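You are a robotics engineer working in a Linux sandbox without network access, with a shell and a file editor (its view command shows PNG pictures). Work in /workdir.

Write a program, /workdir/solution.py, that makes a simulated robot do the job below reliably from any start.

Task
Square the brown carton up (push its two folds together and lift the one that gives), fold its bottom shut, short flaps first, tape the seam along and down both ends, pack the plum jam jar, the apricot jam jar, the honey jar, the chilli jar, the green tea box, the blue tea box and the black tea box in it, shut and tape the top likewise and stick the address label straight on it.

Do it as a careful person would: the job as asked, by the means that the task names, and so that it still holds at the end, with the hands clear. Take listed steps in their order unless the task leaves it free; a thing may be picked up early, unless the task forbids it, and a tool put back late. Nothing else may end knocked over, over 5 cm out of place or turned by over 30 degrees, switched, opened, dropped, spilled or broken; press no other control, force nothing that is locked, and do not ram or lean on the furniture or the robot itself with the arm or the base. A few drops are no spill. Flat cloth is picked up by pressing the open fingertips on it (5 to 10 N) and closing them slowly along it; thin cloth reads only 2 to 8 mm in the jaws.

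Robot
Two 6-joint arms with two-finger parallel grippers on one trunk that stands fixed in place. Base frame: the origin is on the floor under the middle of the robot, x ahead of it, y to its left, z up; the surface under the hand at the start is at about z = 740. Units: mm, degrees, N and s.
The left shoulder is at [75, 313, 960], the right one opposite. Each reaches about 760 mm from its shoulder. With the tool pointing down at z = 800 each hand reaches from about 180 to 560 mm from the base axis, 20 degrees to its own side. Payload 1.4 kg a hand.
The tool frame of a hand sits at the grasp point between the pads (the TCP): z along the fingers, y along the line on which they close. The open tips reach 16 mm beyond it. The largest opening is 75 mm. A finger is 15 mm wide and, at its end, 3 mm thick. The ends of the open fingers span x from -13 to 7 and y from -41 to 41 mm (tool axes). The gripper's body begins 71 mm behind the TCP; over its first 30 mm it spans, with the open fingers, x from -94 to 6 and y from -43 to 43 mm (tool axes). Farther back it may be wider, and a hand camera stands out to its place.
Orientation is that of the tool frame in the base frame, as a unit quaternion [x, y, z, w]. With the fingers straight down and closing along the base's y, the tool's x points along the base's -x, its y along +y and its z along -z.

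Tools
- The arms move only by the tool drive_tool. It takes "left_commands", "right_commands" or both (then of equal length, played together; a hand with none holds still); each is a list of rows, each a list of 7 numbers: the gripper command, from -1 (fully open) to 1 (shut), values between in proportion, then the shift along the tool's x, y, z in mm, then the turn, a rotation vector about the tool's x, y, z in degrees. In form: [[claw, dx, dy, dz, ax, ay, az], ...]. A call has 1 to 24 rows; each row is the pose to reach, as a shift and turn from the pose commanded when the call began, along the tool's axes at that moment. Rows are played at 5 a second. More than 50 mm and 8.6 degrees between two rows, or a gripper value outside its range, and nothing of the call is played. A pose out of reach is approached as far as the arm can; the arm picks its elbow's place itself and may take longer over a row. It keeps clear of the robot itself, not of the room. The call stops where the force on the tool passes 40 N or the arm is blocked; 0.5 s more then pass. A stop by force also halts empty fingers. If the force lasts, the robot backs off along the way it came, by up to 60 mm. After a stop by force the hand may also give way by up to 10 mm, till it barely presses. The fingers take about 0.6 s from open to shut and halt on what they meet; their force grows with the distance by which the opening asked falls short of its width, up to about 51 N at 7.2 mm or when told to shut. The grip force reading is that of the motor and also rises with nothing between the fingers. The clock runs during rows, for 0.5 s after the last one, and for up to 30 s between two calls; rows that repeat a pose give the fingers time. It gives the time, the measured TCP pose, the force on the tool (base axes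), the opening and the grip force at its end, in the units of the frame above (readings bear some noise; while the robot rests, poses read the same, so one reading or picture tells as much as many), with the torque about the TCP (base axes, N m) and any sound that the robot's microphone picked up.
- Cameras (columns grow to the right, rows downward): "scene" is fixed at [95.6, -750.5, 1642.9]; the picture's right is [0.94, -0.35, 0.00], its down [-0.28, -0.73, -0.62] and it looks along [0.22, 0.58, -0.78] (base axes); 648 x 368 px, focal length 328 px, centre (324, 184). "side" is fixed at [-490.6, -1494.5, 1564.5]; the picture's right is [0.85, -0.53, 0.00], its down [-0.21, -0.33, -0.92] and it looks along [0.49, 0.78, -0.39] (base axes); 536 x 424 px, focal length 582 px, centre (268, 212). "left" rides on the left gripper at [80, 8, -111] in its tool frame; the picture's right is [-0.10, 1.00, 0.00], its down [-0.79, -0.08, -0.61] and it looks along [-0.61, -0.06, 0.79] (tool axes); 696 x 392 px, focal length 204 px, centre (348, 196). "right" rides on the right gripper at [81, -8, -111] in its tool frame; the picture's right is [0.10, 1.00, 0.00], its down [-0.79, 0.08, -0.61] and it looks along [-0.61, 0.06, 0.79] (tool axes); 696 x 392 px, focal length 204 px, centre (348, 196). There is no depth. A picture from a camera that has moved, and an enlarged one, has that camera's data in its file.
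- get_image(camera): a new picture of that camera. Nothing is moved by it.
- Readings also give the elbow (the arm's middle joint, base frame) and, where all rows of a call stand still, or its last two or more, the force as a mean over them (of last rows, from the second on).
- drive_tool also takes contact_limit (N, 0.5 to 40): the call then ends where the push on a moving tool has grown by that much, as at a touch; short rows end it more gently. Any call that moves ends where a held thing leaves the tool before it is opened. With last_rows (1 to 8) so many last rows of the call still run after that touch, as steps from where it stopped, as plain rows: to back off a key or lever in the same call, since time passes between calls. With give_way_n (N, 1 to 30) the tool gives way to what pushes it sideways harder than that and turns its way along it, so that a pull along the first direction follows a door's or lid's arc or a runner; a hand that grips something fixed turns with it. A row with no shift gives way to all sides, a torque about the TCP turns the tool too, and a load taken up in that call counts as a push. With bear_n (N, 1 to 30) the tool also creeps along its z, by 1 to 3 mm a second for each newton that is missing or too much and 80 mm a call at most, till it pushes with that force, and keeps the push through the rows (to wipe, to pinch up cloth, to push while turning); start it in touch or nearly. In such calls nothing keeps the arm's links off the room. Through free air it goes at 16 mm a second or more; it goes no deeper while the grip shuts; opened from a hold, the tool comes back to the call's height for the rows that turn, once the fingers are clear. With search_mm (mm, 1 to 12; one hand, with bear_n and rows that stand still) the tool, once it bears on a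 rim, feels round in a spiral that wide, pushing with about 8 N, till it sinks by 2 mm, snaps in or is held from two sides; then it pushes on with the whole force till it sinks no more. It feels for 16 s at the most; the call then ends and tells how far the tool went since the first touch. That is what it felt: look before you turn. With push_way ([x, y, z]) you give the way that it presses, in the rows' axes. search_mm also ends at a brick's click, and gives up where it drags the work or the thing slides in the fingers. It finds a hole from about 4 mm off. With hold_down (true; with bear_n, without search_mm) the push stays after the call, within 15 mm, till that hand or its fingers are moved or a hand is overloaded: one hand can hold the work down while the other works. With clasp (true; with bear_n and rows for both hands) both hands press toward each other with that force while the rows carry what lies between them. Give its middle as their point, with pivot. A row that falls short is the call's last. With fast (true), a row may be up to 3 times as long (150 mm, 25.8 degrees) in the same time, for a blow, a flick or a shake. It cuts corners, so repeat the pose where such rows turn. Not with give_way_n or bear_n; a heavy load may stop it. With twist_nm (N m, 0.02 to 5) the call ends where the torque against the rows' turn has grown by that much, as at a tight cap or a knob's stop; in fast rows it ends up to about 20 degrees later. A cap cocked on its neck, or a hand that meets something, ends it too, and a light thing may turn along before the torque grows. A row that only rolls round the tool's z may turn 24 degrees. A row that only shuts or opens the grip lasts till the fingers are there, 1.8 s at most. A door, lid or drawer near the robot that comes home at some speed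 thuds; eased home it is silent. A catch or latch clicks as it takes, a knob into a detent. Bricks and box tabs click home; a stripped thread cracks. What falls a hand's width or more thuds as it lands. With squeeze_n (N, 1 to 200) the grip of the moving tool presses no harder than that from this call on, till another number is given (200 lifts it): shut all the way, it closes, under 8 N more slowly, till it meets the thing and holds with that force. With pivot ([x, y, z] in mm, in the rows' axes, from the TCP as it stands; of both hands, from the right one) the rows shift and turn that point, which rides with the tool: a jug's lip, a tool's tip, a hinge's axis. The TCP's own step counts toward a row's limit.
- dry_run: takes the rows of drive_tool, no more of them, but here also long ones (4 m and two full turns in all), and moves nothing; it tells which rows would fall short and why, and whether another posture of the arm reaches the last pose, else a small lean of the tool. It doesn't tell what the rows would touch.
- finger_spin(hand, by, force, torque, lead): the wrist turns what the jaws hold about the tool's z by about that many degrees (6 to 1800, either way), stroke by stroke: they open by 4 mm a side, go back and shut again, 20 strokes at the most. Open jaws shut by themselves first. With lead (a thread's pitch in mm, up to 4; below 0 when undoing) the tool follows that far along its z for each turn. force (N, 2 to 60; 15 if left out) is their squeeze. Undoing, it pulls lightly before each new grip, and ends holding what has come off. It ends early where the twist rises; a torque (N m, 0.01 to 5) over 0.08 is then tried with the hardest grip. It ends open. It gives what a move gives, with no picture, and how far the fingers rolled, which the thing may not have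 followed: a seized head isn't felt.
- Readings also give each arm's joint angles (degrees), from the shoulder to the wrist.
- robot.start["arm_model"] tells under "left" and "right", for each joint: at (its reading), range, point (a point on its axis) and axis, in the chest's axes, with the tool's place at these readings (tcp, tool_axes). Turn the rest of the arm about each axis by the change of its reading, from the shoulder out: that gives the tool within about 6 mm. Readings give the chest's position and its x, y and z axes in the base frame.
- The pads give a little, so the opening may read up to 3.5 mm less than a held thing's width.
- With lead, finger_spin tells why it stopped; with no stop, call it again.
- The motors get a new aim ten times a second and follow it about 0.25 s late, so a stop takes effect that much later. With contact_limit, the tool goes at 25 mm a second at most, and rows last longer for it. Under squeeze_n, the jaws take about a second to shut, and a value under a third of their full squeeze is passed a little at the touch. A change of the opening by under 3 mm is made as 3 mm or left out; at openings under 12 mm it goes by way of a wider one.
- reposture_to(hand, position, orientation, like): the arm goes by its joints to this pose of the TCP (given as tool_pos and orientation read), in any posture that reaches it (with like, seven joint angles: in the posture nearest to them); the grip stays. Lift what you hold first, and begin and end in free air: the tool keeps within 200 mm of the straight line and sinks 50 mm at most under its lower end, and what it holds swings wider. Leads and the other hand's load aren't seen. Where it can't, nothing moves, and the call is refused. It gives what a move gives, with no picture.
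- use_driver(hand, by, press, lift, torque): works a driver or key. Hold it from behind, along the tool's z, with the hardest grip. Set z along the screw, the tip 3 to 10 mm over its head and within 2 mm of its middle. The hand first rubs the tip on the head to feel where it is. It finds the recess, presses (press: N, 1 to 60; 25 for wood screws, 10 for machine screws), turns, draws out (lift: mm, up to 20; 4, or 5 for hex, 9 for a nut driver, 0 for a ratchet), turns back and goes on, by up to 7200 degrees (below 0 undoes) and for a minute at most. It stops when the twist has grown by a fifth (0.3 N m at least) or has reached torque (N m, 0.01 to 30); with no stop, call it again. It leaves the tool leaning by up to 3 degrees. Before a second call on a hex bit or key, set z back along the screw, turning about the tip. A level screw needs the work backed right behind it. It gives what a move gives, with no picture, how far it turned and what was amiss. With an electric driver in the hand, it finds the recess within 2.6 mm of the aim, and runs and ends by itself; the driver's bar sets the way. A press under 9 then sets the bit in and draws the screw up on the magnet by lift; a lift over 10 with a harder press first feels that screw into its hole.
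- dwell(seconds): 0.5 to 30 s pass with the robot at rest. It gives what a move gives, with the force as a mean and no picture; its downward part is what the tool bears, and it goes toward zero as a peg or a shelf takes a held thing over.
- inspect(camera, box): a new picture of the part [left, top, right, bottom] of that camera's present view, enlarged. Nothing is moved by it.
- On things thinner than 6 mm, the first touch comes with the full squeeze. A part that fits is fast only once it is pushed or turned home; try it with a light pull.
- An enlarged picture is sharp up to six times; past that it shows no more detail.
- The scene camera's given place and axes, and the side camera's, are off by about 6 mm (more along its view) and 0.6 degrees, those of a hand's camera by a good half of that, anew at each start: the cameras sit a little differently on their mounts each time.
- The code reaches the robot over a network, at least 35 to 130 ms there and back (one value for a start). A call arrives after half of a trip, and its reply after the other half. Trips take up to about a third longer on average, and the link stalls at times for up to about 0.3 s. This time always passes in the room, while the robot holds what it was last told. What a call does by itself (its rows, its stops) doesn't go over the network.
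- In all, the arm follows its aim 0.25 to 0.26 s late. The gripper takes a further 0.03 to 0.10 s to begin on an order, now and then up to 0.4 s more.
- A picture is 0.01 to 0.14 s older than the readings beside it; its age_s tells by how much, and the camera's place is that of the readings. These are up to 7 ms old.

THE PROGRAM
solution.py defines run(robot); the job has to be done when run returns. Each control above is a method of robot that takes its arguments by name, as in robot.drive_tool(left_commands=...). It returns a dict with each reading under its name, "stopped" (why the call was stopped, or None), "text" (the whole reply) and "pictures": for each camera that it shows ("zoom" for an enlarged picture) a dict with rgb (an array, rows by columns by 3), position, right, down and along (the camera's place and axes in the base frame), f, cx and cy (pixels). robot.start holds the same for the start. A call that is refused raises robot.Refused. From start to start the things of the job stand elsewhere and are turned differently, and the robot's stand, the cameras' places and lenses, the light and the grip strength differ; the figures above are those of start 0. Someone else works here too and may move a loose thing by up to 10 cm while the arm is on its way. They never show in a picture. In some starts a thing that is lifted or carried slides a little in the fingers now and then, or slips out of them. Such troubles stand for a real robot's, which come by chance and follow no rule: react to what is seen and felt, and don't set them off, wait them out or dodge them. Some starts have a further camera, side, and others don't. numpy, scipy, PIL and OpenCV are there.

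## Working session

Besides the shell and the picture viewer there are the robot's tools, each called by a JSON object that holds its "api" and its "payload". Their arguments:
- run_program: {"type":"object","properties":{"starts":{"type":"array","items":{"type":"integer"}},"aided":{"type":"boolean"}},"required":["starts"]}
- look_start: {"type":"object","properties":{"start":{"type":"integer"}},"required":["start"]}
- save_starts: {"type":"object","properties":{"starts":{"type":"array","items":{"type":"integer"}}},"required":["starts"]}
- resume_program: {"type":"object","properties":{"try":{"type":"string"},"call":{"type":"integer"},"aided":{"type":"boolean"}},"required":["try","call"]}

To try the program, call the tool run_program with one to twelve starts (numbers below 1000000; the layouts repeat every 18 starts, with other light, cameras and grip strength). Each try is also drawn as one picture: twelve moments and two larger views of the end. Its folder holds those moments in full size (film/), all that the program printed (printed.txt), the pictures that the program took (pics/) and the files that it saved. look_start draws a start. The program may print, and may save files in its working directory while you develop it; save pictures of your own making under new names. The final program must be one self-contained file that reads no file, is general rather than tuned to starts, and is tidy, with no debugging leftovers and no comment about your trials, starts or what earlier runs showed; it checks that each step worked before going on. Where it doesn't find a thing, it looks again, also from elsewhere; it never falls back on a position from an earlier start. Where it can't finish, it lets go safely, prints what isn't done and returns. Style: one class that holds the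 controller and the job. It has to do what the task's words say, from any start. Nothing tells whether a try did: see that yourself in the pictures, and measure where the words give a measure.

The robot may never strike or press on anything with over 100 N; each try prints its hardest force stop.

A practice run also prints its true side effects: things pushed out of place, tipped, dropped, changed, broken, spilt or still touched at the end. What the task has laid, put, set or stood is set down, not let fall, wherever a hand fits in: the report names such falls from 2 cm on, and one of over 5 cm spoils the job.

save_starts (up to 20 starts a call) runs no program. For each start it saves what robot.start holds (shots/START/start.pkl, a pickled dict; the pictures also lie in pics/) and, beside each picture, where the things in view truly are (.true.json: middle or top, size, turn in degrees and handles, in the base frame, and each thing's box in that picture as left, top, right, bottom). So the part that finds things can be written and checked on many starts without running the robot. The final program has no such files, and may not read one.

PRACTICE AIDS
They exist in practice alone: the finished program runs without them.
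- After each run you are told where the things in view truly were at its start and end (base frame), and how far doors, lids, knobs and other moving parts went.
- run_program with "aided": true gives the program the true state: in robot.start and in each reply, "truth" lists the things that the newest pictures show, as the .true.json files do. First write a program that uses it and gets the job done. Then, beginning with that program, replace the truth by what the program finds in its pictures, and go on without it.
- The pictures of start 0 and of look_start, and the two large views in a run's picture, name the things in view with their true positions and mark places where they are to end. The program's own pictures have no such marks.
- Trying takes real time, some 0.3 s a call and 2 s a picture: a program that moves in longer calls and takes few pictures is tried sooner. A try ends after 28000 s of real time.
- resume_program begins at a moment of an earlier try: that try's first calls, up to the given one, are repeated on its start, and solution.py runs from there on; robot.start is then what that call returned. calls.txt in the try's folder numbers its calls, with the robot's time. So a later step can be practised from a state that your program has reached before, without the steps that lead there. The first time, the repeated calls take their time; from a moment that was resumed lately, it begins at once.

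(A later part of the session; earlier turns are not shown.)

```bash
cd /workdir; cat src/b_shapes.py src/c_motion.py
```

```text
# ---------------------------------------------------------------- the things
# A place on the table is (x, y, yaw). The carton's own x runs across it, away from the robot,
# and its own y along it, to the left.

def place(parts, x):
    """Convex parts given in a thing's own frame, set on the table."""
    R = rot(Z, x[2])
    return [part @ R.T + (x[0], x[1], TABLE) for part in parts]


def block_at(x, middle, half):
    return Block(place([vec(*middle)], x)[0], rot(Z, x[2]), vec(*half))


def shifted(x, ahead, left=0.0, turn=0.0):
    """A place moved along its own axes."""
    return vec(*place([vec(ahead, left, 0)], x)[0][:2], x[2] + turn)


def flat_carton(x):
    """The upper faces of the flat carton."""
    def face(reach, *stations):
        return vec(*[(side * reach, y, z) for side in (-1, 1) for y, z in stations])

    return place([face(136.5, (-201.5, 13.5), (31.5, 13.5)), face(132.6, (38.5, 13.4), (201.5, 6.7)),
                  face(50.5, (-205, 13.5), (35, 13.5)), face(47, (35, 13.5), (205, 6.6)),
                  face(130, (20, 13.5), (50, 13))], x)


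# The opened carton's stances: its axes, the angle of the flaps at its own lower end, its middle's height.
Stance = namedtuple("Stance", "R lower height")
LYING = Stance(rot(Y, -90), 0, 88.5)
BOTTOM_UP = Stance(np.eye(3), 0, 136.5)
ON_END = Stance(rot(X, -90), 90, 123.5)
UPRIGHT = Stance(np.eye(3), 90, 52.3)
HALF_LONG, HALF_WIDE, HALF_HIGH = 121.7, 86.8, 50.5


def panels(x, stance):
    """Walls and flaps as blocks. x: place, shear, and the upper flaps' angles (left, right, near, far)."""
    across, blocks = level(x[3]), []
    walls = ((HALF_LONG * Y, across, HALF_WIDE, 47), (-HALF_LONG * Y, across, HALF_WIDE, 47),
             (-HALF_WIDE * across, Y, HALF_LONG, HALF_HIGH), (HALF_WIDE * across, Y, HALF_LONG, HALF_HIGH))
    for (middle, along, half, high), upper in zip(walls, x[4:]):
        out = unit(middle - along * (middle @ along))
        blocks.append((middle, (along, out, Z), (half + 1.7, 1.75, high)))
        for end, angle in ((Z, upper), (-Z, stance.lower)):
            way, normal = end * cos(angle) - out * sin(angle), end * sin(angle) + out * cos(angle)
            blocks.append((middle + end * high + way * 43, (along, normal, way), (half - 5.2, 1.75, 43)))
    R = rot(Z, x[2]) @ stance.R
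    centre = vec(x[0], x[1], TABLE + stance.height * (cos(x[3]) if stance is LYING else 1))
    return [Block(centre + R @ p, R @ np.stack(axes, 1), vec(*half)) for p, axes, half in blocks]


# The tape gun's frame lies in the middle of its handle, with x toward the roller.
GUN_HEIGHT, GUN_WEIGHT, GUN_CENTRE, ROLLER = 29.0, .45 * 9.81, vec(105, 15, 0), vec(231, -34, 0)
GUN_RED = [vec(*product((-65, 65), (-10, 10), (-11, 11))), cylinder(38, 24, 25) + (126, 28, 0)]
GUN_BALLS = vec(*[(x, 0, 0, 15) for x in (-55, -25, 5, 35, 65)], (185, -15, 0, 27), (222, -22, 0, 27),
                *[(126 + 30 * cos(a), 28 + 30 * sin(a), 0, 26) for a in range(0, 360, 60)])


def gun_shape(x):
    return place([part + Z * GUN_HEIGHT for part in GUN_RED], x)


def gun_blocks(x):
    return [block_at(x, (0, 0, 29), (65, 11, 13)), block_at(x, (126, 28, 29), (50, 50, 25)),
            block_at(x, (205, -20, 29), (38, 26, 27))]


# The label's free end points along its own -x.
LABEL, FEEDER_HEIGHT = vec(*product((-57, 57), (-38, 38), (0,))), 75.0


def label_shape(x):
    return place([LABEL + Z * FEEDER_HEIGHT], x)


# How many goods there are of each look, and their sizes as they stand and as they may lie.
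GOODS = {"gold": 4, "green": 1, "blue": 1, "black": 1}
JAR = (vec(46, 46, 62), vec(62, 46, 46))
TEA = (vec(52, 40, 68), vec(68, 52, 40), vec(68, 40, 52))


def standing(good):
    return good.size[2] > good.size[0]


def good_block(good):
    return block_at(good.x, Z * good.size[2] / 2, good.size / 2 * ((.92, .92, 1) if good.look == "gold" else 1))


def good_shape(good):
    """The shape function of a tea box, or of a jar's lid."""
    if good.look != "gold":
        part = (CUBE + Z) * good.size / 2
    else:
        part = cylinder(22, 53, 62) if standing(good) else cylinder(22, 22, 31) @ rot(Y, 90).T + Z * 23
    return lambda x: place([part + Z * good.floor], x)


class Packer:
    """The controller of both arms, their cameras, and the job."""

    def __init__(self, robot):
        self.robot = robot
        self.reply = robot.start
        self.random = np.random.default_rng(0)
        self.left, self.right = self.new_arm("left", -1), self.new_arm("right", 1)
        self.arms = (self.left, self.right)
        self.heard = []
        self.surveyed = False
        self.table = None
        self.carton = None
        self.gun = None
        self.label = None
        self.goods = []
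        self.site = None        # the place and height that work() counts poses from

    # ------------------------------------------------------------ arm control

    def new_arm(self, name, side):
        """errors: offsets of the joints (6), of the base (3) and of the camera's mount (3 + 3)."""
        arm = SimpleNamespace(name=name, side=side, errors=np.zeros(15), way=np.zeros(6), trim=np.zeros(6),
                              casts=[], held=None)
        self.carry(arm)
        (p, R), picture = self.reading(arm)[:2], self.robot.start["pictures"][name]
        arm.camera = Pose(R.T @ (picture["position"] - p), R.T @ camera_axes(picture))
        arm.command = self.reading(arm)._replace(grip=min(self.width(arm), OPEN))
        arm.aim = self.pose(arm)._replace(grip=arm.command.grip)
        return arm

    @staticmethod
    def carry(arm, balls=np.zeros((0, 4)), weight=0.0, centre=np.zeros(3), point=vec(0, 0, 16)):
        """Tell an arm what it holds: its outline, its weight and where that acts, and its working point."""
        arm.cargo, arm.weight, arm.centre, arm.point = balls, weight, centre, point

    def other(self, arm):
        return self.right if arm is self.left else self.left

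    def width(self, arm):
        return self.reply[arm.name + "_gripper_width"]

    def reading(self, arm):
        return Pose(vec(*self.reply[arm.name + "_tool_pos"]),
                    Rotation.from_quat(self.reply[arm.name + "_orientation"]).as_matrix())

    def joints(self, arm):
        return inverse(arm.side, *self.reading(arm)[:2])

    @staticmethod
    def true_pose(arm, q):
        p, R, _ = forward(arm.side, q + arm.errors[:6] + SAG * gravity(q))
        return Pose(p + arm.errors[6:9], R)

    def pose(self, arm):
        return self.true_pose(arm, self.joints(arm) + PLAY * arm.way)

    @staticmethod
    def exact(arm, p, R):
        """The joint readings for true poses, whether within the limits or not."""
        q = inverse(arm.side, p - arm.errors[6:9], R) - arm.errors[:6]
        return q - SAG * gravity(q)

    def solve(self, arm, pose):
        """The joint readings that come nearest to a true pose."""
        q = self.exact(arm, pose.p, pose.R)
        if slack(q) > 2:
            return q

        def miss(x):
            got = self.true_pose(arm, x)
            return np.r_[got.p - pose.p, 1.5 * rotvec(got.R @ pose.R.T)]

        return least_squares(miss, np.clip(q, LOW + 2.1, HIGH - 2.1), bounds=(LOW + 2, HIGH - 2), xtol=1e-4).x

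    def reachable(self, arm, pose, spare=6):
        """The pose, its wrist leant toward the shoulder as far as reach demands."""
        across = np.cross((pose.p - shoulder(arm.side)) * (1, 1, 0), Z)
        axes = rot(across, np.arange(0., 62, 2)) @ pose.R
        room = np.minimum(slack(self.exact(arm, pose.p, axes)), spare)
        return pose._replace(R=axes[room.argmax()])

    @staticmethod
    def order(arm, q, force):
        """The pose to command so that the soft joints come to q and the tool exerts a force."""
        q = (q + arm.way * (FRICTION - PLAY) + DROOP * gravity(q) + arm.trim
             + yielding(arm.side, q, force, arm.point) + yielding(arm.side, q, Z * arm.weight, arm.centre))
        return Pose(*forward(arm.side, np.clip(q, LOW + (.5, .5, -4, .5, .5, .5), HIGH - (.5, .5, -4, .5, .5, .5)))[:2])

    def call(self, control, **arguments):
        try:
            reply = getattr(self.robot, control)(**arguments)
        except self.robot.Refused as refusal:
            raise RuntimeError(f"{control} was refused: {refusal}")
        if "left_tool_pos" in reply:
            self.reply = reply
        self.heard += [line for line in reply["text"].splitlines() if line.startswith("heard")]
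        return reply

    def send(self, orders, **options):
        """Play (arm, commanded poses) pairs together. Raises if a call ends before its last row."""
        rows = [[] for _ in orders]
        for k in range(len(orders[0][1])):
            spans = [(poses[k - 1] if k else arm.command, poses[k]) for arm, poses in orders]
            parts = int(max(max(length(b.p - a.p) / 49, length(rotvec(a.R.T @ b.R)) / 8.4) for a, b in spans)) + 1
            for row, (a, b) in zip(rows, spans):
                row += [between(a, b, (i + 1) / parts) for i in range(parts)]
        for first in range(0, len(rows[0]), 24):
            for (arm, _), row in zip(orders, rows):
                p, R = arm.command[:2]
                options[arm.name + "_commands"] = [
                    np.r_[1 - 2 * to.grip / OPEN, R.T @ (to.p - p), rotvec(R.T @ to.R)].tolist()
                    for to in row[first:first + 24]]
                arm.command = row[first:first + 24][-1]
            reply = self.call("drive_tool", **options)
            short = [line for line in reply["text"].splitlines() if "out of reach" in line or "would meet" in line]
            if reply["stopped"] or short:
                for arm, _ in orders:
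                    arm.command = self.reading(arm)._replace(grip=arm.command.grip)
                    arm.aim = self.pose(arm)._replace(grip=arm.command.grip)
                raise RuntimeError(reply["stopped"] or short[0])

    def resume(self, arm):
        """In free air after a stop: make the commanded pose known again."""
        arm.command = self.reading(arm)._replace(grip=arm.command.grip)
        self.call("reposture_to", hand=arm.name, position=list(self.reply[arm.name + "_tool_pos"]),
                  orientation=list(self.reply[arm.name + "_orientation"]), like=list(self.reply[arm.name + "_joint angles"]))

    def go(self, left=None, right=None, step=30, turn=6, hold=0, settle=0):
        """Move either hand or both along straight lines through true poses."""
        paths = [(arm, [arm.aim] + ([way] if isinstance(way, Pose) else list(way)))
                 for arm, way in zip(self.arms, (left, right)) if way is not None]
        stations = [[] for _ in paths]
        for k in range(1, len(paths[0][1])):
            for _, way in paths:
                if way[k].grip is None:
                    way[k] = way[k]._replace(grip=way[k - 1].grip)
            spans = [way[k - 1:k + 1] for _, way in paths]
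            parts = int(max(max(length(b.p - a.p) / step, length(rotvec(a.R.T @ b.R)) / turn,
                                length(b.force - a.force) / 2) for a, b in spans) - 1e-6) + 1
            for row, (a, b) in zip(stations, spans):
                row += [between(a, b, (i + 1) / parts) for i in range(parts)]
        orders = []
        for (arm, way), row in zip(paths, stations):
            arm.trim, last, poses = np.zeros(6), self.solve(arm, arm.aim), []
            for pose in row:
                q = self.solve(arm, pose)
                moves = abs(q - last) > .08
                arm.way, last = np.where(moves, np.sign(q - last), arm.way), np.where(moves, q, last)
                poses.append(self.order(arm, q, pose.force)._replace(grip=pose.grip))
            arm.aim = way[-1]
            orders.append((arm, poses + poses[-1:] * hold))
        self.send(orders)
        for _ in range(settle):
            self.settle(*[arm for arm, _ in paths])

    def work(self, left=None, right=None, **options):
        """As go, with poses in the frame of the present site."""
        self.go(*[way and [placed(pose, *self.site) for pose in ([way] if isinstance(way, Pose) else way)]
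                  for way in (left, right)], **options)

    def drive(self, arm, way, **options):
        self.go(**{arm.name: way}, **options)

    def settle(self, *arms):
        """Take out what the joints' friction has left of the way to the aim."""
        orders = []
        for arm in arms:
            q = self.solve(arm, arm.aim)
            now, goal = self.pose(arm), self.true_pose(arm, q)
            if length(now.p - goal.p) > 2.5 or length(rotvec(now.R.T @ goal.R)) > 1:
                error = q - self.joints(arm) - PLAY * arm.way
                moves = abs(error) > (.15, .25, .25, .3, .3, .5)
                arm.way, arm.trim = np.where(moves, np.sign(error), arm.way), arm.trim + .8 * error * moves
                orders.append((arm, [self.order(arm, q, arm.aim.force)._replace(grip=arm.aim.grip)] * 2))
        if orders:
            self.send(orders)

    def jaws(self, arm, width, squeeze=200):
        """Work the fingers alone and give their opening once they are at rest."""
        arm.aim = arm.aim._replace(grip=width)
        for _ in range(4):
            before = self.width(arm)
            self.send([(arm, [arm.command._replace(grip=width)])], squeeze_n=squeeze)
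            if abs(self.width(arm) - before) < 1 or abs(self.width(arm) - width) < 1:
                break
        return self.width(arm)

    def wait(self, seconds):
        self.call("dwell", seconds=seconds)

    # ------------------------------------------------------------ keeping clear

    def outline(self, arm, q, width):
        """The arm at N sets of joint readings, as convex groups of balls, each (N, count, 4)."""
        p, R, chain = forward(arm.side, q + arm.errors[:6])
        p = p + arm.errors[6:9]
        top, elbow, bend, wrist, centre = (point + arm.errors[6:9] for point in chain)
        hand = hand_balls(arm.side, width) + ([arm.cargo] if len(arm.cargo) else [])
        groups = [(p[:, None] + balls[:, :3] @ R.transpose(0, 2, 1), balls[:, 3]) for balls in hand]
        out = np.cross(unit(centre - wrist), level(arm.side * q[:, 0] + 90))
        for a, b, radius, count in ((centre + 50 * out, centre + 70 * out, 38, 2), (wrist, centre, 30, 3),
                                    (bend, wrist, 36, 5), (elbow, bend, 42, 2), (top, elbow, 35, 5)):
            groups.append((a[:, None] + (b - a)[:, None] * np.linspace(0, 1, count)[:, None], radius))
        return [np.dstack([points, np.broadcast_to(radius, points.shape[:2])]) for points, radius in groups]

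    def clearance(self, arm, q, width, blocks, partner=True):
        """The least room at N sets of joint readings: to the table, the blocks and the robot itself."""
        groups = self.outline(arm, q, width)
        balls, front = np.hstack(groups), np.hstack(groups[:-3])
        room = [balls[..., 2] - balls[..., 3] - TABLE, gap(front, PLATFORM) - 20, gap(front, MAST) - 40]
        room += [gap(balls, block) for block in blocks]
        room.append(self.apart(front, groups[-1]) - 5)
        if partner:
            other = self.other(arm)
            theirs = np.hstack(self.outline(other, self.joints(other)[None], other.aim.grip))
            room.append(self.apart(balls[:, ::2], theirs[:, ::2]) - 55)
        return np.hstack(room).min(1)

    @staticmethod
    def apart(a, b):
        distance = length(a[:, :, None, :3] - b[:, None, :, :3]) - a[:, :, None, 3] - b[:, None, :, 3]
        return distance.min(2)

    def route(self, arm, goal, width, margin=25):
        """Joint readings that lead from the arm's aim to a goal and keep clear of everything."""
        start, blocks = self.solve(arm, arm.aim), self.obstacles()
        ends = self.clearance(arm, np.array([start, goal]), width, blocks)

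        def densely(stops):
            return np.vstack([np.linspace(a, b, int(abs((b - a) * (1.6, 1.6, 1.3, 1, 1, .7)).max() / 6) + 2)[1:]
                              for a, b in zip(stops, stops[1:])])

        def excess(path):
            from_ends = abs(path[:, None] - (start, goal)).max(2)
            need = np.minimum((ends - 2 + .7 * np.maximum(from_ends - 3, 0)).min(1), margin)
            return np.maximum(need - self.clearance(arm, path, width, blocks), 0).sum()

        def raised(q, height):
            p, R = self.true_pose(arm, q)[:2]
            return self.solve(arm, self.reachable(arm, Pose(p + Z * max(height - p[2], 10), R)))

        options = [[]]
        for height in (900, 970, 1030, 1090):
            a, b = raised(start, height), raised(goal, height)
            options += [[a], [b], [a, b]]
        tried = []
        for attempt in range(300):
            if attempt < len(options):
                stops = options[attempt]
            else:
                stops = min(tried, key=lambda entry: entry[0])[1] or [(start + goal) / 2]
                stops = stops if len(stops) > 2 or attempt % 3 else [stops[0], (stops[0] + stops[-1]) / 2, stops[-1]]
                stops = [np.clip(q + self.random.normal(0, 9, 6), LOW + 5, HIGH - 5) for q in stops]
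            path = densely([start, *stops, goal])
            tried.append((excess(path), stops, path))
            if tried[-1][0] == 0:
                return path
        worst, _, path = min(tried, key=lambda entry: entry[0])
        if worst > 30:
            raise RuntimeError(f"the {arm.name} hand finds no free way")
        return path

    def move(self, arm, pose, step=45, hold=0, settle=0):
        """Take a hand to a pose by a way that keeps clear of everything."""
        grip = arm.aim.grip if pose.grip is None else pose.grip
        path = self.route(arm, self.solve(arm, pose), max(grip, arm.aim.grip, self.width(arm)))
        way = [self.true_pose(arm, q)._replace(grip=grip) for q in path[:-1]]
        self.drive(arm, way + [pose], step=step, turn=8, hold=hold, settle=settle)

    def approach(self, left=None, right=None, **options):
        """As move, with poses in the frame of the present site."""
        for arm, pose in ((self.right, right), (self.left, left)):
            if pose:
                self.move(arm, placed(pose, *self.site), **options)

    def room(self, arm, poses, blocks, width=SHUT):
        """For each true pose, the least of the room round the arm and twice the slack of its joints."""
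        q = self.exact(arm, vec(*[pose.p for pose in poses]), vec(*[pose.R for pose in poses]))
        room = 2 * slack(q)
        near = room > 0
        if near.any():
            room[near] = np.minimum(room[near], self.clearance(arm, q[near], width, blocks, partner=False))
        return room

    def rest_pose(self, arm):
        p = shoulder(arm.side) + (235, -20 * arm.side, 60)
        return self.reachable(arm, Pose(p, leaning(-X, 10), None if len(arm.cargo) else SHUT))

    def stay(self, arm, pose):
        """Take a hand to a pose unless it is there."""
        if length(arm.aim.p - pose.p) > 30:
            self.move(arm, pose, hold=2)

    def rest(self, *arms):
        for arm in arms:
            self.stay(arm, self.rest_pose(arm))
```

```bash
cd /workdir; cat src/g_carton.py src/j_job.py src/h_tape.py src/i_label.py
```

```text
    # ------------------------------------------------------------ opening and turning the carton

    def square_up(self):
        """Push the folds together, lift the right one, and bend the tube past square so that it stays."""
        carton, was = self.carton, self.carton.x
        self.site = (was, 0)
        self.approach(brace(220, 150), lifter(-215, 150), hold=2)
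        self.find_carton(*self.arms, views=[self.photo(arm) for arm in self.arms])
        if length(carton.x[:2] - was[:2]) > 20:
            raise RuntimeError("the carton is not where it was")
        self.site = (carton.x, 0)
        self.stay(self.right, placed(lifter(-215, 150), *self.site))
        self.stay(self.left, placed(brace(220, 150), *self.site))
        self.work(brace(213, 15), lifter(-215, 20), settle=1)
        self.work(brace(213, -6), lifter(-215, 3), step=5)
        self.work(brace(207, -6, 5), lifter(-207, 3, 5 * Y), step=6)
        for stages, step, hold in (([(7, 7)], 8, 0), ([(7, 26)], 8, 3), ([(12, 24), (18, 18), (25, 13)], 10, 0),
                                   ([(35, 9), (45, 7)], 14, 0)):
            self.work([brace(207, -6, push) for _, push in stages], [lifting(*stage) for stage in stages],
                      step=step, hold=hold)
        left, right = (self.pose(arm) for arm in self.arms)
        if length(left.p + 16 * left.R[:, 2] - right.p - 16 * right.R[:, 2]) > 404:
            self.work([brace(213, -6)] * 2, [lifting(25, 0), lifter(-215, 10)], step=10)
            raise RuntimeError("the carton doesn't open")
        stages = (60, 5), (75, 4), (90, 4)
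        self.work([brace(207, -6, push) for _, push in stages], [lifting(*stage) for stage in stages], step=14)
        self.work(brace(207, 24, 0, 30, -15), step=8)
        self.work([brace(145, 24, 0, 35, -15), brace(86, 18, 0, 60, -15)],
                  [lifter(y, 160, lean=20, x=-20) for y in (-100, -160)], step=10)
        self.work(right=[overbending(angle) for angle in range(90, 146, 5)], step=12)
        self.wait(30)
        self.work(right=[overbending(angle) for angle in range(140, 69, -10)], step=20)
        self.work([brace(125, 30, 0, 60, -15), brace(145, 230)], [lifter(-245, 200, lean=20, x=-20)] * 2)
        carton.x, carton.stance = np.r_[shifted(carton.x, 0, -37), np.zeros(5)], LYING
        self.find_carton(*self.arms, flaps=3)
        if abs(carton.x[3]) > 15:
            raise RuntimeError("the carton doesn't stay square")

    def clasped(self, x, height, half, pitch, lean, push=0):
        """Both hands' poses on two walls, at a place whose y runs from the right hand to the left."""
        return [placed(clasping(arm.side, half, each, push, lean), x, height)
                for arm, each in zip(self.arms, np.broadcast_to(pitch, 2))]

    def clasp(self, x, height, half, pitch, lean, push):
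        """Take the carton between both hands' shut fingers."""
        left, right = self.clasped(x, height + 110, half + 45, np.maximum(pitch, 55), lean)
        self.move(self.right, self.reachable(self.right, right))
        self.move(self.left, self.reachable(self.left, left))
        self.go(*zip(*[self.clasped(x, height + lift, half + off, pitch, lean) for lift, off in ((20, 25), (0, 20))]),
                hold=2, settle=1)
        self.go(*zip(*[self.clasped(x, height, half, pitch, lean, force) for force in (0, push)]), step=8, hold=2)

    def bring(self, stages, half, lean, push):
        """Lead the clasped carton through (place, height, pitch) stages, then let go of it."""
        self.go(*zip(*[self.clasped(x, height, half, pitch, lean, push) for x, height, pitch in stages]),
                step=12, turn=3.5, hold=1)
        x, height, pitch = stages[-1]
        self.go(*zip(*[self.clasped(x, height, half + off, pitch, lean) for off in (0, 25)]), step=10)
        self.go(*self.clasped(x, height + 60, half + 70, np.minimum(pitch, 72), lean))

    def tumble(self, start, low, goal, high, half, pitches):
        """Lift the carton off-centre between two fingertips, so that it swings down by a quarter turn."""
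        self.clasp(start, low, half, pitches[0], 42, 6)
        stages = [(start[:3] + (goal - start[:3]) * t, high * sin(90 * t) + low * cos(90 * t) + 14,
                   pitches[0] + (pitches[1] - pitches[0]) * t) for t in np.linspace(0, 1, 9)]
        self.bring(stages + [(goal, high + 4, pitches[1]), (goal, high - 3, pitches[1])], half, 42, 6)

    def slide(self, goal, height, half, lean, push, lift):
        """Clasp the carton in the middle of its end walls and shift it, each hand at its roomiest pitch."""
        start = self.carton.x[:3]

        def room(arm, pitch):
            poses = [placed(clasping(arm.side, half + off, pitch, 0, lean), x, height)
                     for x in (start, goal) for off in (0, 25)]
            return self.room(arm, poses, self.things(self.carton)).min()

        pitch = [max(range(45, 86, 5), key=lambda each: room(arm, each)) for arm in self.arms]
        self.clasp(start, height, half, pitch, lean, push)
        self.bring([(start + (goal - start) * t, height + lift * (t < 1), pitch) for t in np.linspace(0, 1, 7)],
                   half, lean, push)
        self.shift_carton(goal)
        self.find_carton(*self.arms)

    def stand_bottom_up(self):
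        carton, goal = self.carton, self.spot("folding")
        if carton.x[0] < 425:
            self.slide(goal + (40, 0, -10), 90, 122, 42, 6, 8)
        self.tumble(shifted(carton.x, -30), 90, goal, 166.5, 122, (32, 95))
        carton.x, carton.stance = np.r_[goal, np.zeros(5)], BOTTOM_UP
        self.find_carton(*self.arms)

    def turn_upright(self):
        carton, goal = self.carton, self.spot("turning")
        if carton.stance is BOTTOM_UP:
            self.tumble(shifted(carton.x, 0, 45, -90), 123, goal, 165, 87, (60, 95))
            carton.x, carton.stance = np.r_[shifted(goal, 13, 0, 90), np.zeros(5)], ON_END
            self.find_carton(*self.arms)
        goal = goal - (20, 0, 0)
        self.tumble(shifted(carton.x, 0, 33, -90), 120, goal, 84, 87, (25, 102))
        carton.x, carton.stance = np.r_[shifted(goal, 0, 0, 90), np.zeros(5)], UPRIGHT
        self.find_carton(*self.arms)

    def drag_to(self, name):
        """Slide the open, upright carton to a spot by its far flap."""
        carton, goal = self.carton, self.spot(name)
        for _ in range(3):
            start = carton.x[:3]
            if length(start[:2] - goal[:2]) < 18 and abs(start[2] - goal[2]) < 6:
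                return
            self.site = (start, 102.5)
            self.approach(dragging(49, 70))
            self.work(dragging(49, 40), settle=1)
            self.work(dragging(49), step=15)
            self.jaws(self.left, SHUT)
            self.go([placed(dragging(SHUT), start + (goal - start) * t, 102.5) for t in np.linspace(.2, 1, 5)],
                    step=15, turn=4, settle=1)
            self.site = (goal, 102.5)
            self.jaws(self.left, 26)
            self.work(dragging(26, 70))
            self.shift_carton(goal)
            self.find_carton(*self.arms)
        raise RuntimeError("the carton doesn't slide into place")

    def shift_carton(self, x):
        """Note the carton's new place; what is packed goes along."""
        self.goods = [good for good in self.goods if not good.packed]
        self.carton.x = np.r_[x, self.carton.x[3:]]

    # ------------------------------------------------------------ folding

    def crease_short_flaps(self, height, right, most):
        """Bend both short flaps past shut and hold them there, so that they spring back only a little."""
        def both(angles, push=0, off=0):
            return [[flap(angle, min(max(angle, 0) / 10, push), off) for angle in angles] for flap in (left_flap, right)]

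        self.site = (self.carton.x, height)
        self.approach(moved(left_flap(-15, 0, 25), 70 * Z), moved(right(-15, 0, 15), 70 * Z))
        self.work(left_flap(-15, 0, 15), right(-15, 0, 10), hold=1, settle=1)
        self.work(*both(np.linspace(0, 48, 5), 4.5), step=15, hold=1)
        self.work(*both(np.linspace(60, most, 5), 4.5), step=15, hold=1)
        self.wait(20)
        self.work(*both((100, 85, 70, 52), off=6))
        self.work(moved(left_flap(52, 0, 6), vec(0, 35, 70)), moved(right(52, 0, 6), 40 * Z))

    def hold_short_flaps(self, rest, push):
        """The left hand pushes its flap down until the right hand has both."""
        self.work(keeping(rest, 0, 15), wedge(rest, 0, 25))
        self.work([keeping(rest + 5), keeping(80, 4), keeping(100, 4.5)], step=10, hold=1)
        self.settle(self.right)
        self.work(right=[wedge(rest), wedge(75, 3), wedge(85, 3.5), wedge(93, 3.5)], step=8, hold=1)
        pressing = [wedge(100 if push > 6 else 91)._replace(force=vec(0, 1.2, -force)) for force in np.linspace(5.5, push, 3)]
        self.work([keeping(92, 1), keeping(85, 0, 8), moved(keeping(85, 0, 8), vec(0, 65, 55))], pressing, step=15)

    def free_short_flaps(self):
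        self.work(right=[wedge(93), wedge(93, grip=26), wedge(93, grip=SHUT), wedge(93, 0, 75, SHUT)])

    def pinch_flap(self, flap):
        self.work(pinching(flap, 0, 60, back=60), settle=1)
        self.work(pinching(flap, 0, 60), step=15)
        if not 1 < self.jaws(self.left, SHUT) < 8:
            raise RuntimeError("the left hand has missed a long flap")
        self.work([pinching(flap, angle, push=4) for angle in (0, 15, 30, 42)], step=10, turn=4, hold=1)

    def shut_far_flap(self, first):
        stages = [(first, 0)] + [stage for stage in ((8, 6), (20, 7), (33, 7), (45, 7), (60, 7), (75, 8), (86, 9), (90, 18))
                                 if stage[0] > first]
        self.work([sweeping(FAR, *stage) for stage in stages], step=8, hold=1)
        self.work(right=[holding(90), holding(90, 0, 30), moved(holding(90, 0, 70), vec(-50, -90, 0))])
        self.carton.x[4:] = 90
        self.find_carton(self.right)
        if self.carton.x[6:].min() < 75:
            raise RuntimeError("the long flaps are not shut")

    def fold_bottom(self):
        """Short flaps, then long flaps, which the left hand keeps shut. The near one also steers the carton."""
        goal = self.spot("taping")
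        self.crease_short_flaps(187, right_flap, 112)
        self.carton.x[4:6] = 70
        self.find_carton(*self.arms)
        start = self.carton.x[:3]
        self.site = (start, 187)
        self.approach(keeping(65, 0, 60), wedge(65, 0, 70))
        self.hold_short_flaps(65, 5.5)
        self.pinch_flap(NEAR)
        self.free_short_flaps()
        self.go(*[[placed(pose, start + (goal - start) * t, 187) for t in np.linspace(0, 1, 7)[1:]]
                  for pose in (pinching(NEAR, 42, push=2), wedge(93, 0, 75, SHUT))], step=12, turn=3, hold=2)
        self.shift_carton(goal)
        self.site = (goal, 187)
        self.work([pinching(NEAR, angle, push=4) for angle in (55, 65, 72)], step=10, turn=4, hold=1)
        self.work(right=holding(72, 0, 30), settle=1)
        self.work(right=[holding(72), holding(72, 6)], step=10, hold=1)
        self.work(pinching(NEAR, 70, 15), hold=2)
        self.work([pinching(NEAR, 66, 15, back=25), pinching(NEAR, 60, 15, back=60)])
        self.work(right=[holding(80, 7), holding(90, 11)], step=8, hold=1)
        self.pinch_flap(FAR)
        self.work([pinching(FAR, angle, push=4) for angle in (55, 65, 72)], step=10, turn=4, hold=1)
        self.wait(10)
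        self.work([pinching(FAR, angle, push=2) for angle in (60, 45)], step=10, turn=5)
        self.work(pinching(FAR, 42, 26), hold=2)
        self.work(pinching(FAR, 42, 26, back=60))
        self.work([moved(sweeping(FAR, 38, 0, 35), vec(6, y, 0)) for y in (70, 0)], settle=1)
        self.shut_far_flap(38)

    def fold_top(self):
        """Likewise on the packed carton, which is heavy enough for the long flaps to be pushed over."""
        self.crease_short_flaps(102.5, right_top_flap, 106)
        self.hold_short_flaps(60, 11)
        self.work([sweeping(NEAR, 0, 0, 50, 12), sweeping(NEAR, 0, 0, 0, 12)], settle=1)
        self.work([sweeping(NEAR, *stage) for stage in ((0, 0), (8, 6), (20, 8), (33, 8), (45, 8), (54, 8))],
                  step=8, hold=2)
        self.free_short_flaps()
        self.work([sweeping(NEAR, *stage) for stage in ((62, 9), (75, 10), (88, 11))], step=8, hold=1)
        self.work(right=holding(88, 0, 30), settle=1)
        self.work(right=[holding(88), holding(90, 14)], step=10, hold=1)
        self.work([sweeping(NEAR, 88), sweeping(NEAR, 88, 0, 100), sweeping(FAR, 0, 0, 50, 12),
                   sweeping(FAR, 0, 0, 0, 12)], settle=1)
        self.shut_far_flap(0)

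    # ------------------------------------------------------------ the job

    def recover(self, arms):
        """Free the hands after trouble: what they still hold goes back, what they lost is looked for."""
        for arm in arms:
            lost = arm.held if arm.held and self.width(arm) < arm.girth - 6 else None
            if lost:
                arm.held = None
                self.carry(arm)
            if not arm.held and self.width(arm) < 20:
                self.jaws(arm, 25)
            with suppress(RuntimeError):
                self.drive(arm, self.reachable(arm, moved(backed(arm.aim, 25), 25 * Z)), step=15, hold=1)
            self.resume(arm)
            if arm.held:
                self.move(arm, self.reachable(arm, moved(arm.source, 45 * Z, grip=SHUT)), step=20)
                self.put(arm, arm.source, 22)
            elif lost is self.gun and lost:
                self.gun.x = vec(*arm.aim.p[:2], self.gun.x[2])
                self.find_gun(self.views_of(vec(*arm.aim.p[:2], TABLE), [arm], 3), 250)
            elif lost:
                self.forget(lost)
        self.rest(*arms)

    def attempt(self, step, arms, *arguments):
        """Do a step; after trouble, free the given hands and try again."""
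        for tries_left in (3, 2, 1, 0):
            try:
                return step(*arguments)
            except RuntimeError as trouble:
                if not tries_left:
                    raise
                print(f"Trying again: {trouble}.")
                self.recover(arms)

    def open_carton(self):
        self.park_gun()
        self.rest(self.right)
        self.make_room()
        self.square_up()

    def steps(self):
        both, right = self.arms, [self.right]
        yield "finding the things", self.survey
        yield "squaring the carton up", lambda: self.attempt(self.open_carton, both)
        yield "standing it bottom up", self.stand_bottom_up
        yield "folding the bottom", self.fold_bottom
        yield "taping the bottom", lambda: self.tape(187)
        yield "turning it upright", self.turn_upright
        yield "sliding it to the goods", lambda: self.drag_to("packing")
        yield "packing", self.pack
        yield "sliding it back", lambda: self.drag_to("closing")
        yield "folding the top", self.fold_top
        yield "taping the top", lambda: self.tape(102.5)
        yield "turning it for the label", self.turn_for_label
        yield "putting the tape gun back", lambda: self.attempt(self.move_gun, right, self.gun.home)
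        yield "taking the label", self.take_label
        yield "sticking the label on", self.stick_label
        yield "drawing the hands back", lambda: self.rest(*both)

    # ------------------------------------------------------------ the tape gun

    def gun_room(self, places, grip):
        """The right hand's room at the gun's handle, for each place of the gun."""
        poses = [placed(grip, x, GUN_HEIGHT) for x in places]
        blocks = self.surroundings() + self.things(self.gun)
        return np.minimum(self.room(self.right, poses, blocks, 49),
                          self.room(self.right, [moved(pose, 45 * Z) for pose in poses], blocks, 49))

    def parking(self):
        """A place out of the way where the hand can take the gun by either grip."""
        places = vec(*product(range(200, 560, 20), range(-640, -200, 20), [*range(-140, -30, 10), *range(30, 141, 10)]))
        balls = places[:, None, :] * (1, 1, 0) + GUN_BALLS[:, :3] @ rot(Z, places[:, 2]).transpose(0, 2, 1)
        balls = np.dstack([balls + Z * (TABLE + GUN_HEIGHT), np.broadcast_to(GUN_BALLS[:, 3], balls.shape[:2])])
        free = np.min([gap(balls, block).min(1) for block in self.surroundings() + self.things(self.gun) + self.reserved()], 0)
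        keep = self.on_table(balls[:, 4:], 15).all(1) & (free > 12)
        places, balls, free = places[keep], balls[keep], free[keep]
        room = np.min([free, self.gun_room(places, MOVING_GRIP), self.gun_room(places, TAPING_GRIP)], 0)
        cost = 6 * ~self.on_table(balls, 0).all(1) + .01 * abs(places - self.gun.x) @ (1, 1, 2)
        best = np.argsort(cost - np.minimum(room, 28))[:200]
        swept = self.swept(self.right)[None]
        room = np.minimum(room[best], self.apart(balls[best], swept).min(1) if swept.size else 99)
        if room.max(initial=0) < 4:
            raise RuntimeError("there is no place for the tape gun")
        return places[best[(np.minimum(room, 28) - cost[best]).argmax()]]

    def take_gun(self, grip):
        arm, gun = self.right, self.gun
        was = gun.x
        hover = self.reachable(arm, backed(placed(grip, was, GUN_HEIGHT), 80, grip=60))
        self.move(arm, hover, hold=2)
        self.find_gun([self.photo(arm)])
        if length(gun.x[:2] - was[:2]) > 25:
            raise RuntimeError("the tape gun is not where it was")
        self.stay(arm, hover)
        pose = placed(grip, gun.x, GUN_HEIGHT)
        self.drive(arm, backed(pose, 40, grip=49), step=20, settle=1)
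        gun.grip = grip
        self.take(arm, gun, pose, 23, 200, np.c_[place([GUN_BALLS[:, :3] + Z * GUN_HEIGHT], gun.x)[0], GUN_BALLS[:, 3]],
                  weight=GUN_WEIGHT, centre=(GUN_CENTRE - grip.p) @ grip.R, point=(ROLLER - grip.p) @ grip.R)

    def lay_gun(self, x):
        arm, gun = self.right, self.gun
        self.move(arm, moved(placed(gun.grip, x, GUN_HEIGHT), 45 * Z), step=20)
        self.put(arm, placed(gun.grip, x, GUN_HEIGHT), 28)
        gun.x = x

    def move_gun(self, x):
        """Lay the gun at a place, by a grip that the hand can reach at both ends."""
        grip = max((MOVING_GRIP, TAPING_GRIP), key=lambda grip: self.gun_room([self.gun.x, x], grip).min())
        self.take_gun(grip)
        self.lay_gun(x)
        self.find_gun([self.photo(self.right)])

    def park_gun(self):
        if self.gun_room([self.gun.x], TAPING_GRIP)[0] < 4 or self.leeway(gun_blocks(self.gun.x), self.right).min() < 0:
            self.move_gun(self.parking())

    def tape(self, height):
        """Roll the tape up one end wall, along the seam and down the other, and cut it there."""
        arm, gun = self.right, self.gun

        def roll(*stages, **options):
            self.work(right=[rolling(gun.grip, *stage) for stage in stages], **{"step": 8, "hold": 1, **options})

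        def roller():
            p, R = self.pose(arm)[:2]
            return (p + R @ arm.point - (*self.carton.x[:2], TABLE + height)) @ rot(Z, self.carton.x[2])

        self.take_gun(TAPING_GRIP)
        self.site, self.heard = (self.carton.x, height), []
        self.approach(right=rolling(gun.grip, -200, 50, 85), step=20)
        roll((-175, -20, 92), (-150, -46, 94), step=20, settle=2)
        roll((-130, -46, 94), (-130, -46, 94, 6.5 * Y), (-130, -46, 94, 6.5 * Y), (-130, -10, 94, 6.5 * Y))
        for z in range(-5, 40, 5):
            roll((-130, z, 94, 2 * Y))
            if roller()[1] > -119:
                break
        roll((-112, 16, 92), (-110, 14, 92, -6.5 * Z), step=6)
        roll((-60, 14, 86, -8 * Z), (-15, 14, 84, -10 * Z))
        self.work([sweeping(FAR, 90), sweeping(FAR, 90, 0, 25), moved(anchoring(30), 25 * Y), anchoring(10)])
        self.work([anchoring(0), anchoring(0, 15)], step=8, hold=1)
        roll((60, 14, 62, -8 * Z), (108, 14, 45, -6.5 * Z), turn=3)
        roll((112, 14, 42), (130, 14, 42), (138, 0, 42), (134, -10, 42))
        roll((131, -10, 42, -6.5 * Y), (131, -10, 42, -6.5 * Y), (131, -46, 40, -6.5 * Y))
        roll((131, -46, 58, -3 * Y), turn=3)
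        roll((140, -50, 58), (180, -50, 58))
        roll((180, 50, 62), (60, 50, 80), (-170, 50, 90), step=20)
        self.work([anchoring(0), anchoring(40)])
        self.rest(self.left)
        self.lay_gun(gun.x)
        self.find_carton(*self.arms)
        if self.carton.x[6:].min() < 75:
            raise RuntimeError("the tape doesn't hold the flaps")

    # ------------------------------------------------------------ the label

    def turn_for_label(self):
        """Slide the shut carton round until its seam runs across, clear of the gun's own place."""
        aside = max(-50, shifted(self.gun.home, 126, 28)[1] + 215)
        self.slide(vec(max(420, self.table.near + 115), aside, 2), 60, 124, 30, 9, 0)

    def take_label(self):
        arm, label = self.right, self.label
        self.find_label(self.views_of(label_shape(label.x)[0].mean(0), [arm], 2, 260, (55, 90)))
        self.site = (label.x, FEEDER_HEIGHT)
        pitches = np.arange(35, 66, 5)
        room = self.room(arm, [placed(on_label(-39, 2, pitch), *self.site) for pitch in pitches], self.surroundings())
        pitch = pitches[np.minimum(room, 12).argmax()]
        pinch = on_label(-39, 2, pitch, 49)
        self.approach(right=moved(backed(pinch, 40), 70 * Z))
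        self.work(right=backed(pinch, 40), settle=1)
        self.work(right=pinch, step=10, settle=2)
        self.jaws(arm, SHUT, 20)
        self.work(right=[moved(pinch, vec(x, 0, z), grip=SHUT) for x, z in ((-8, 15), (-15, 40), (-20, 90), (-20, 130))],
                  step=10)
        self.carry(arm, vec(*product((-25, 25), (0,), (25, 70, 110), (20,))))

    def stick_label(self):
        """Lay the label's far end on the near flap, press it on, let go, and dab the rest down."""
        arm = self.right
        self.site = (shifted(self.carton.x, -42, 0, 90), 102.5)
        self.approach(dabbing(120, 80), on_label(-12, 120, 35))
        self.work(right=on_label(-12, 80, 35), settle=2)
        self.work(right=on_label(-12, 64, 35), step=5)
        self.work(right=[on_label(x, z, 35) for x, z in ((-24, 45), (-32, 25), (-36, 12), (-38, 4))], step=8, hold=1)
        self.work(dabbing(45, 20), settle=1)
        self.work([dabbing(45, 0), dabbing(45, 0, 8)], step=8, hold=1)
        self.jaws(arm, 14)
        self.carry(arm)
        self.work(right=[backed(on_label(-38, 4, 35, 14), back) for back in (15, 40)], step=6)
        self.work(right=moved(backed(on_label(-38, 4, 35, 14), 100), 30 * Z))
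        stops = 45, 20, -5, -28, -48
        for a, b in zip(stops, stops[1:]):
            self.work([dabbing(a, 0), dabbing(a, 12), dabbing(b, 12), dabbing(b, 0), dabbing(b, 0, 8)], step=10, hold=1)
        self.work([dabbing(stops[-1], 0), dabbing(stops[-1], 70)])
```

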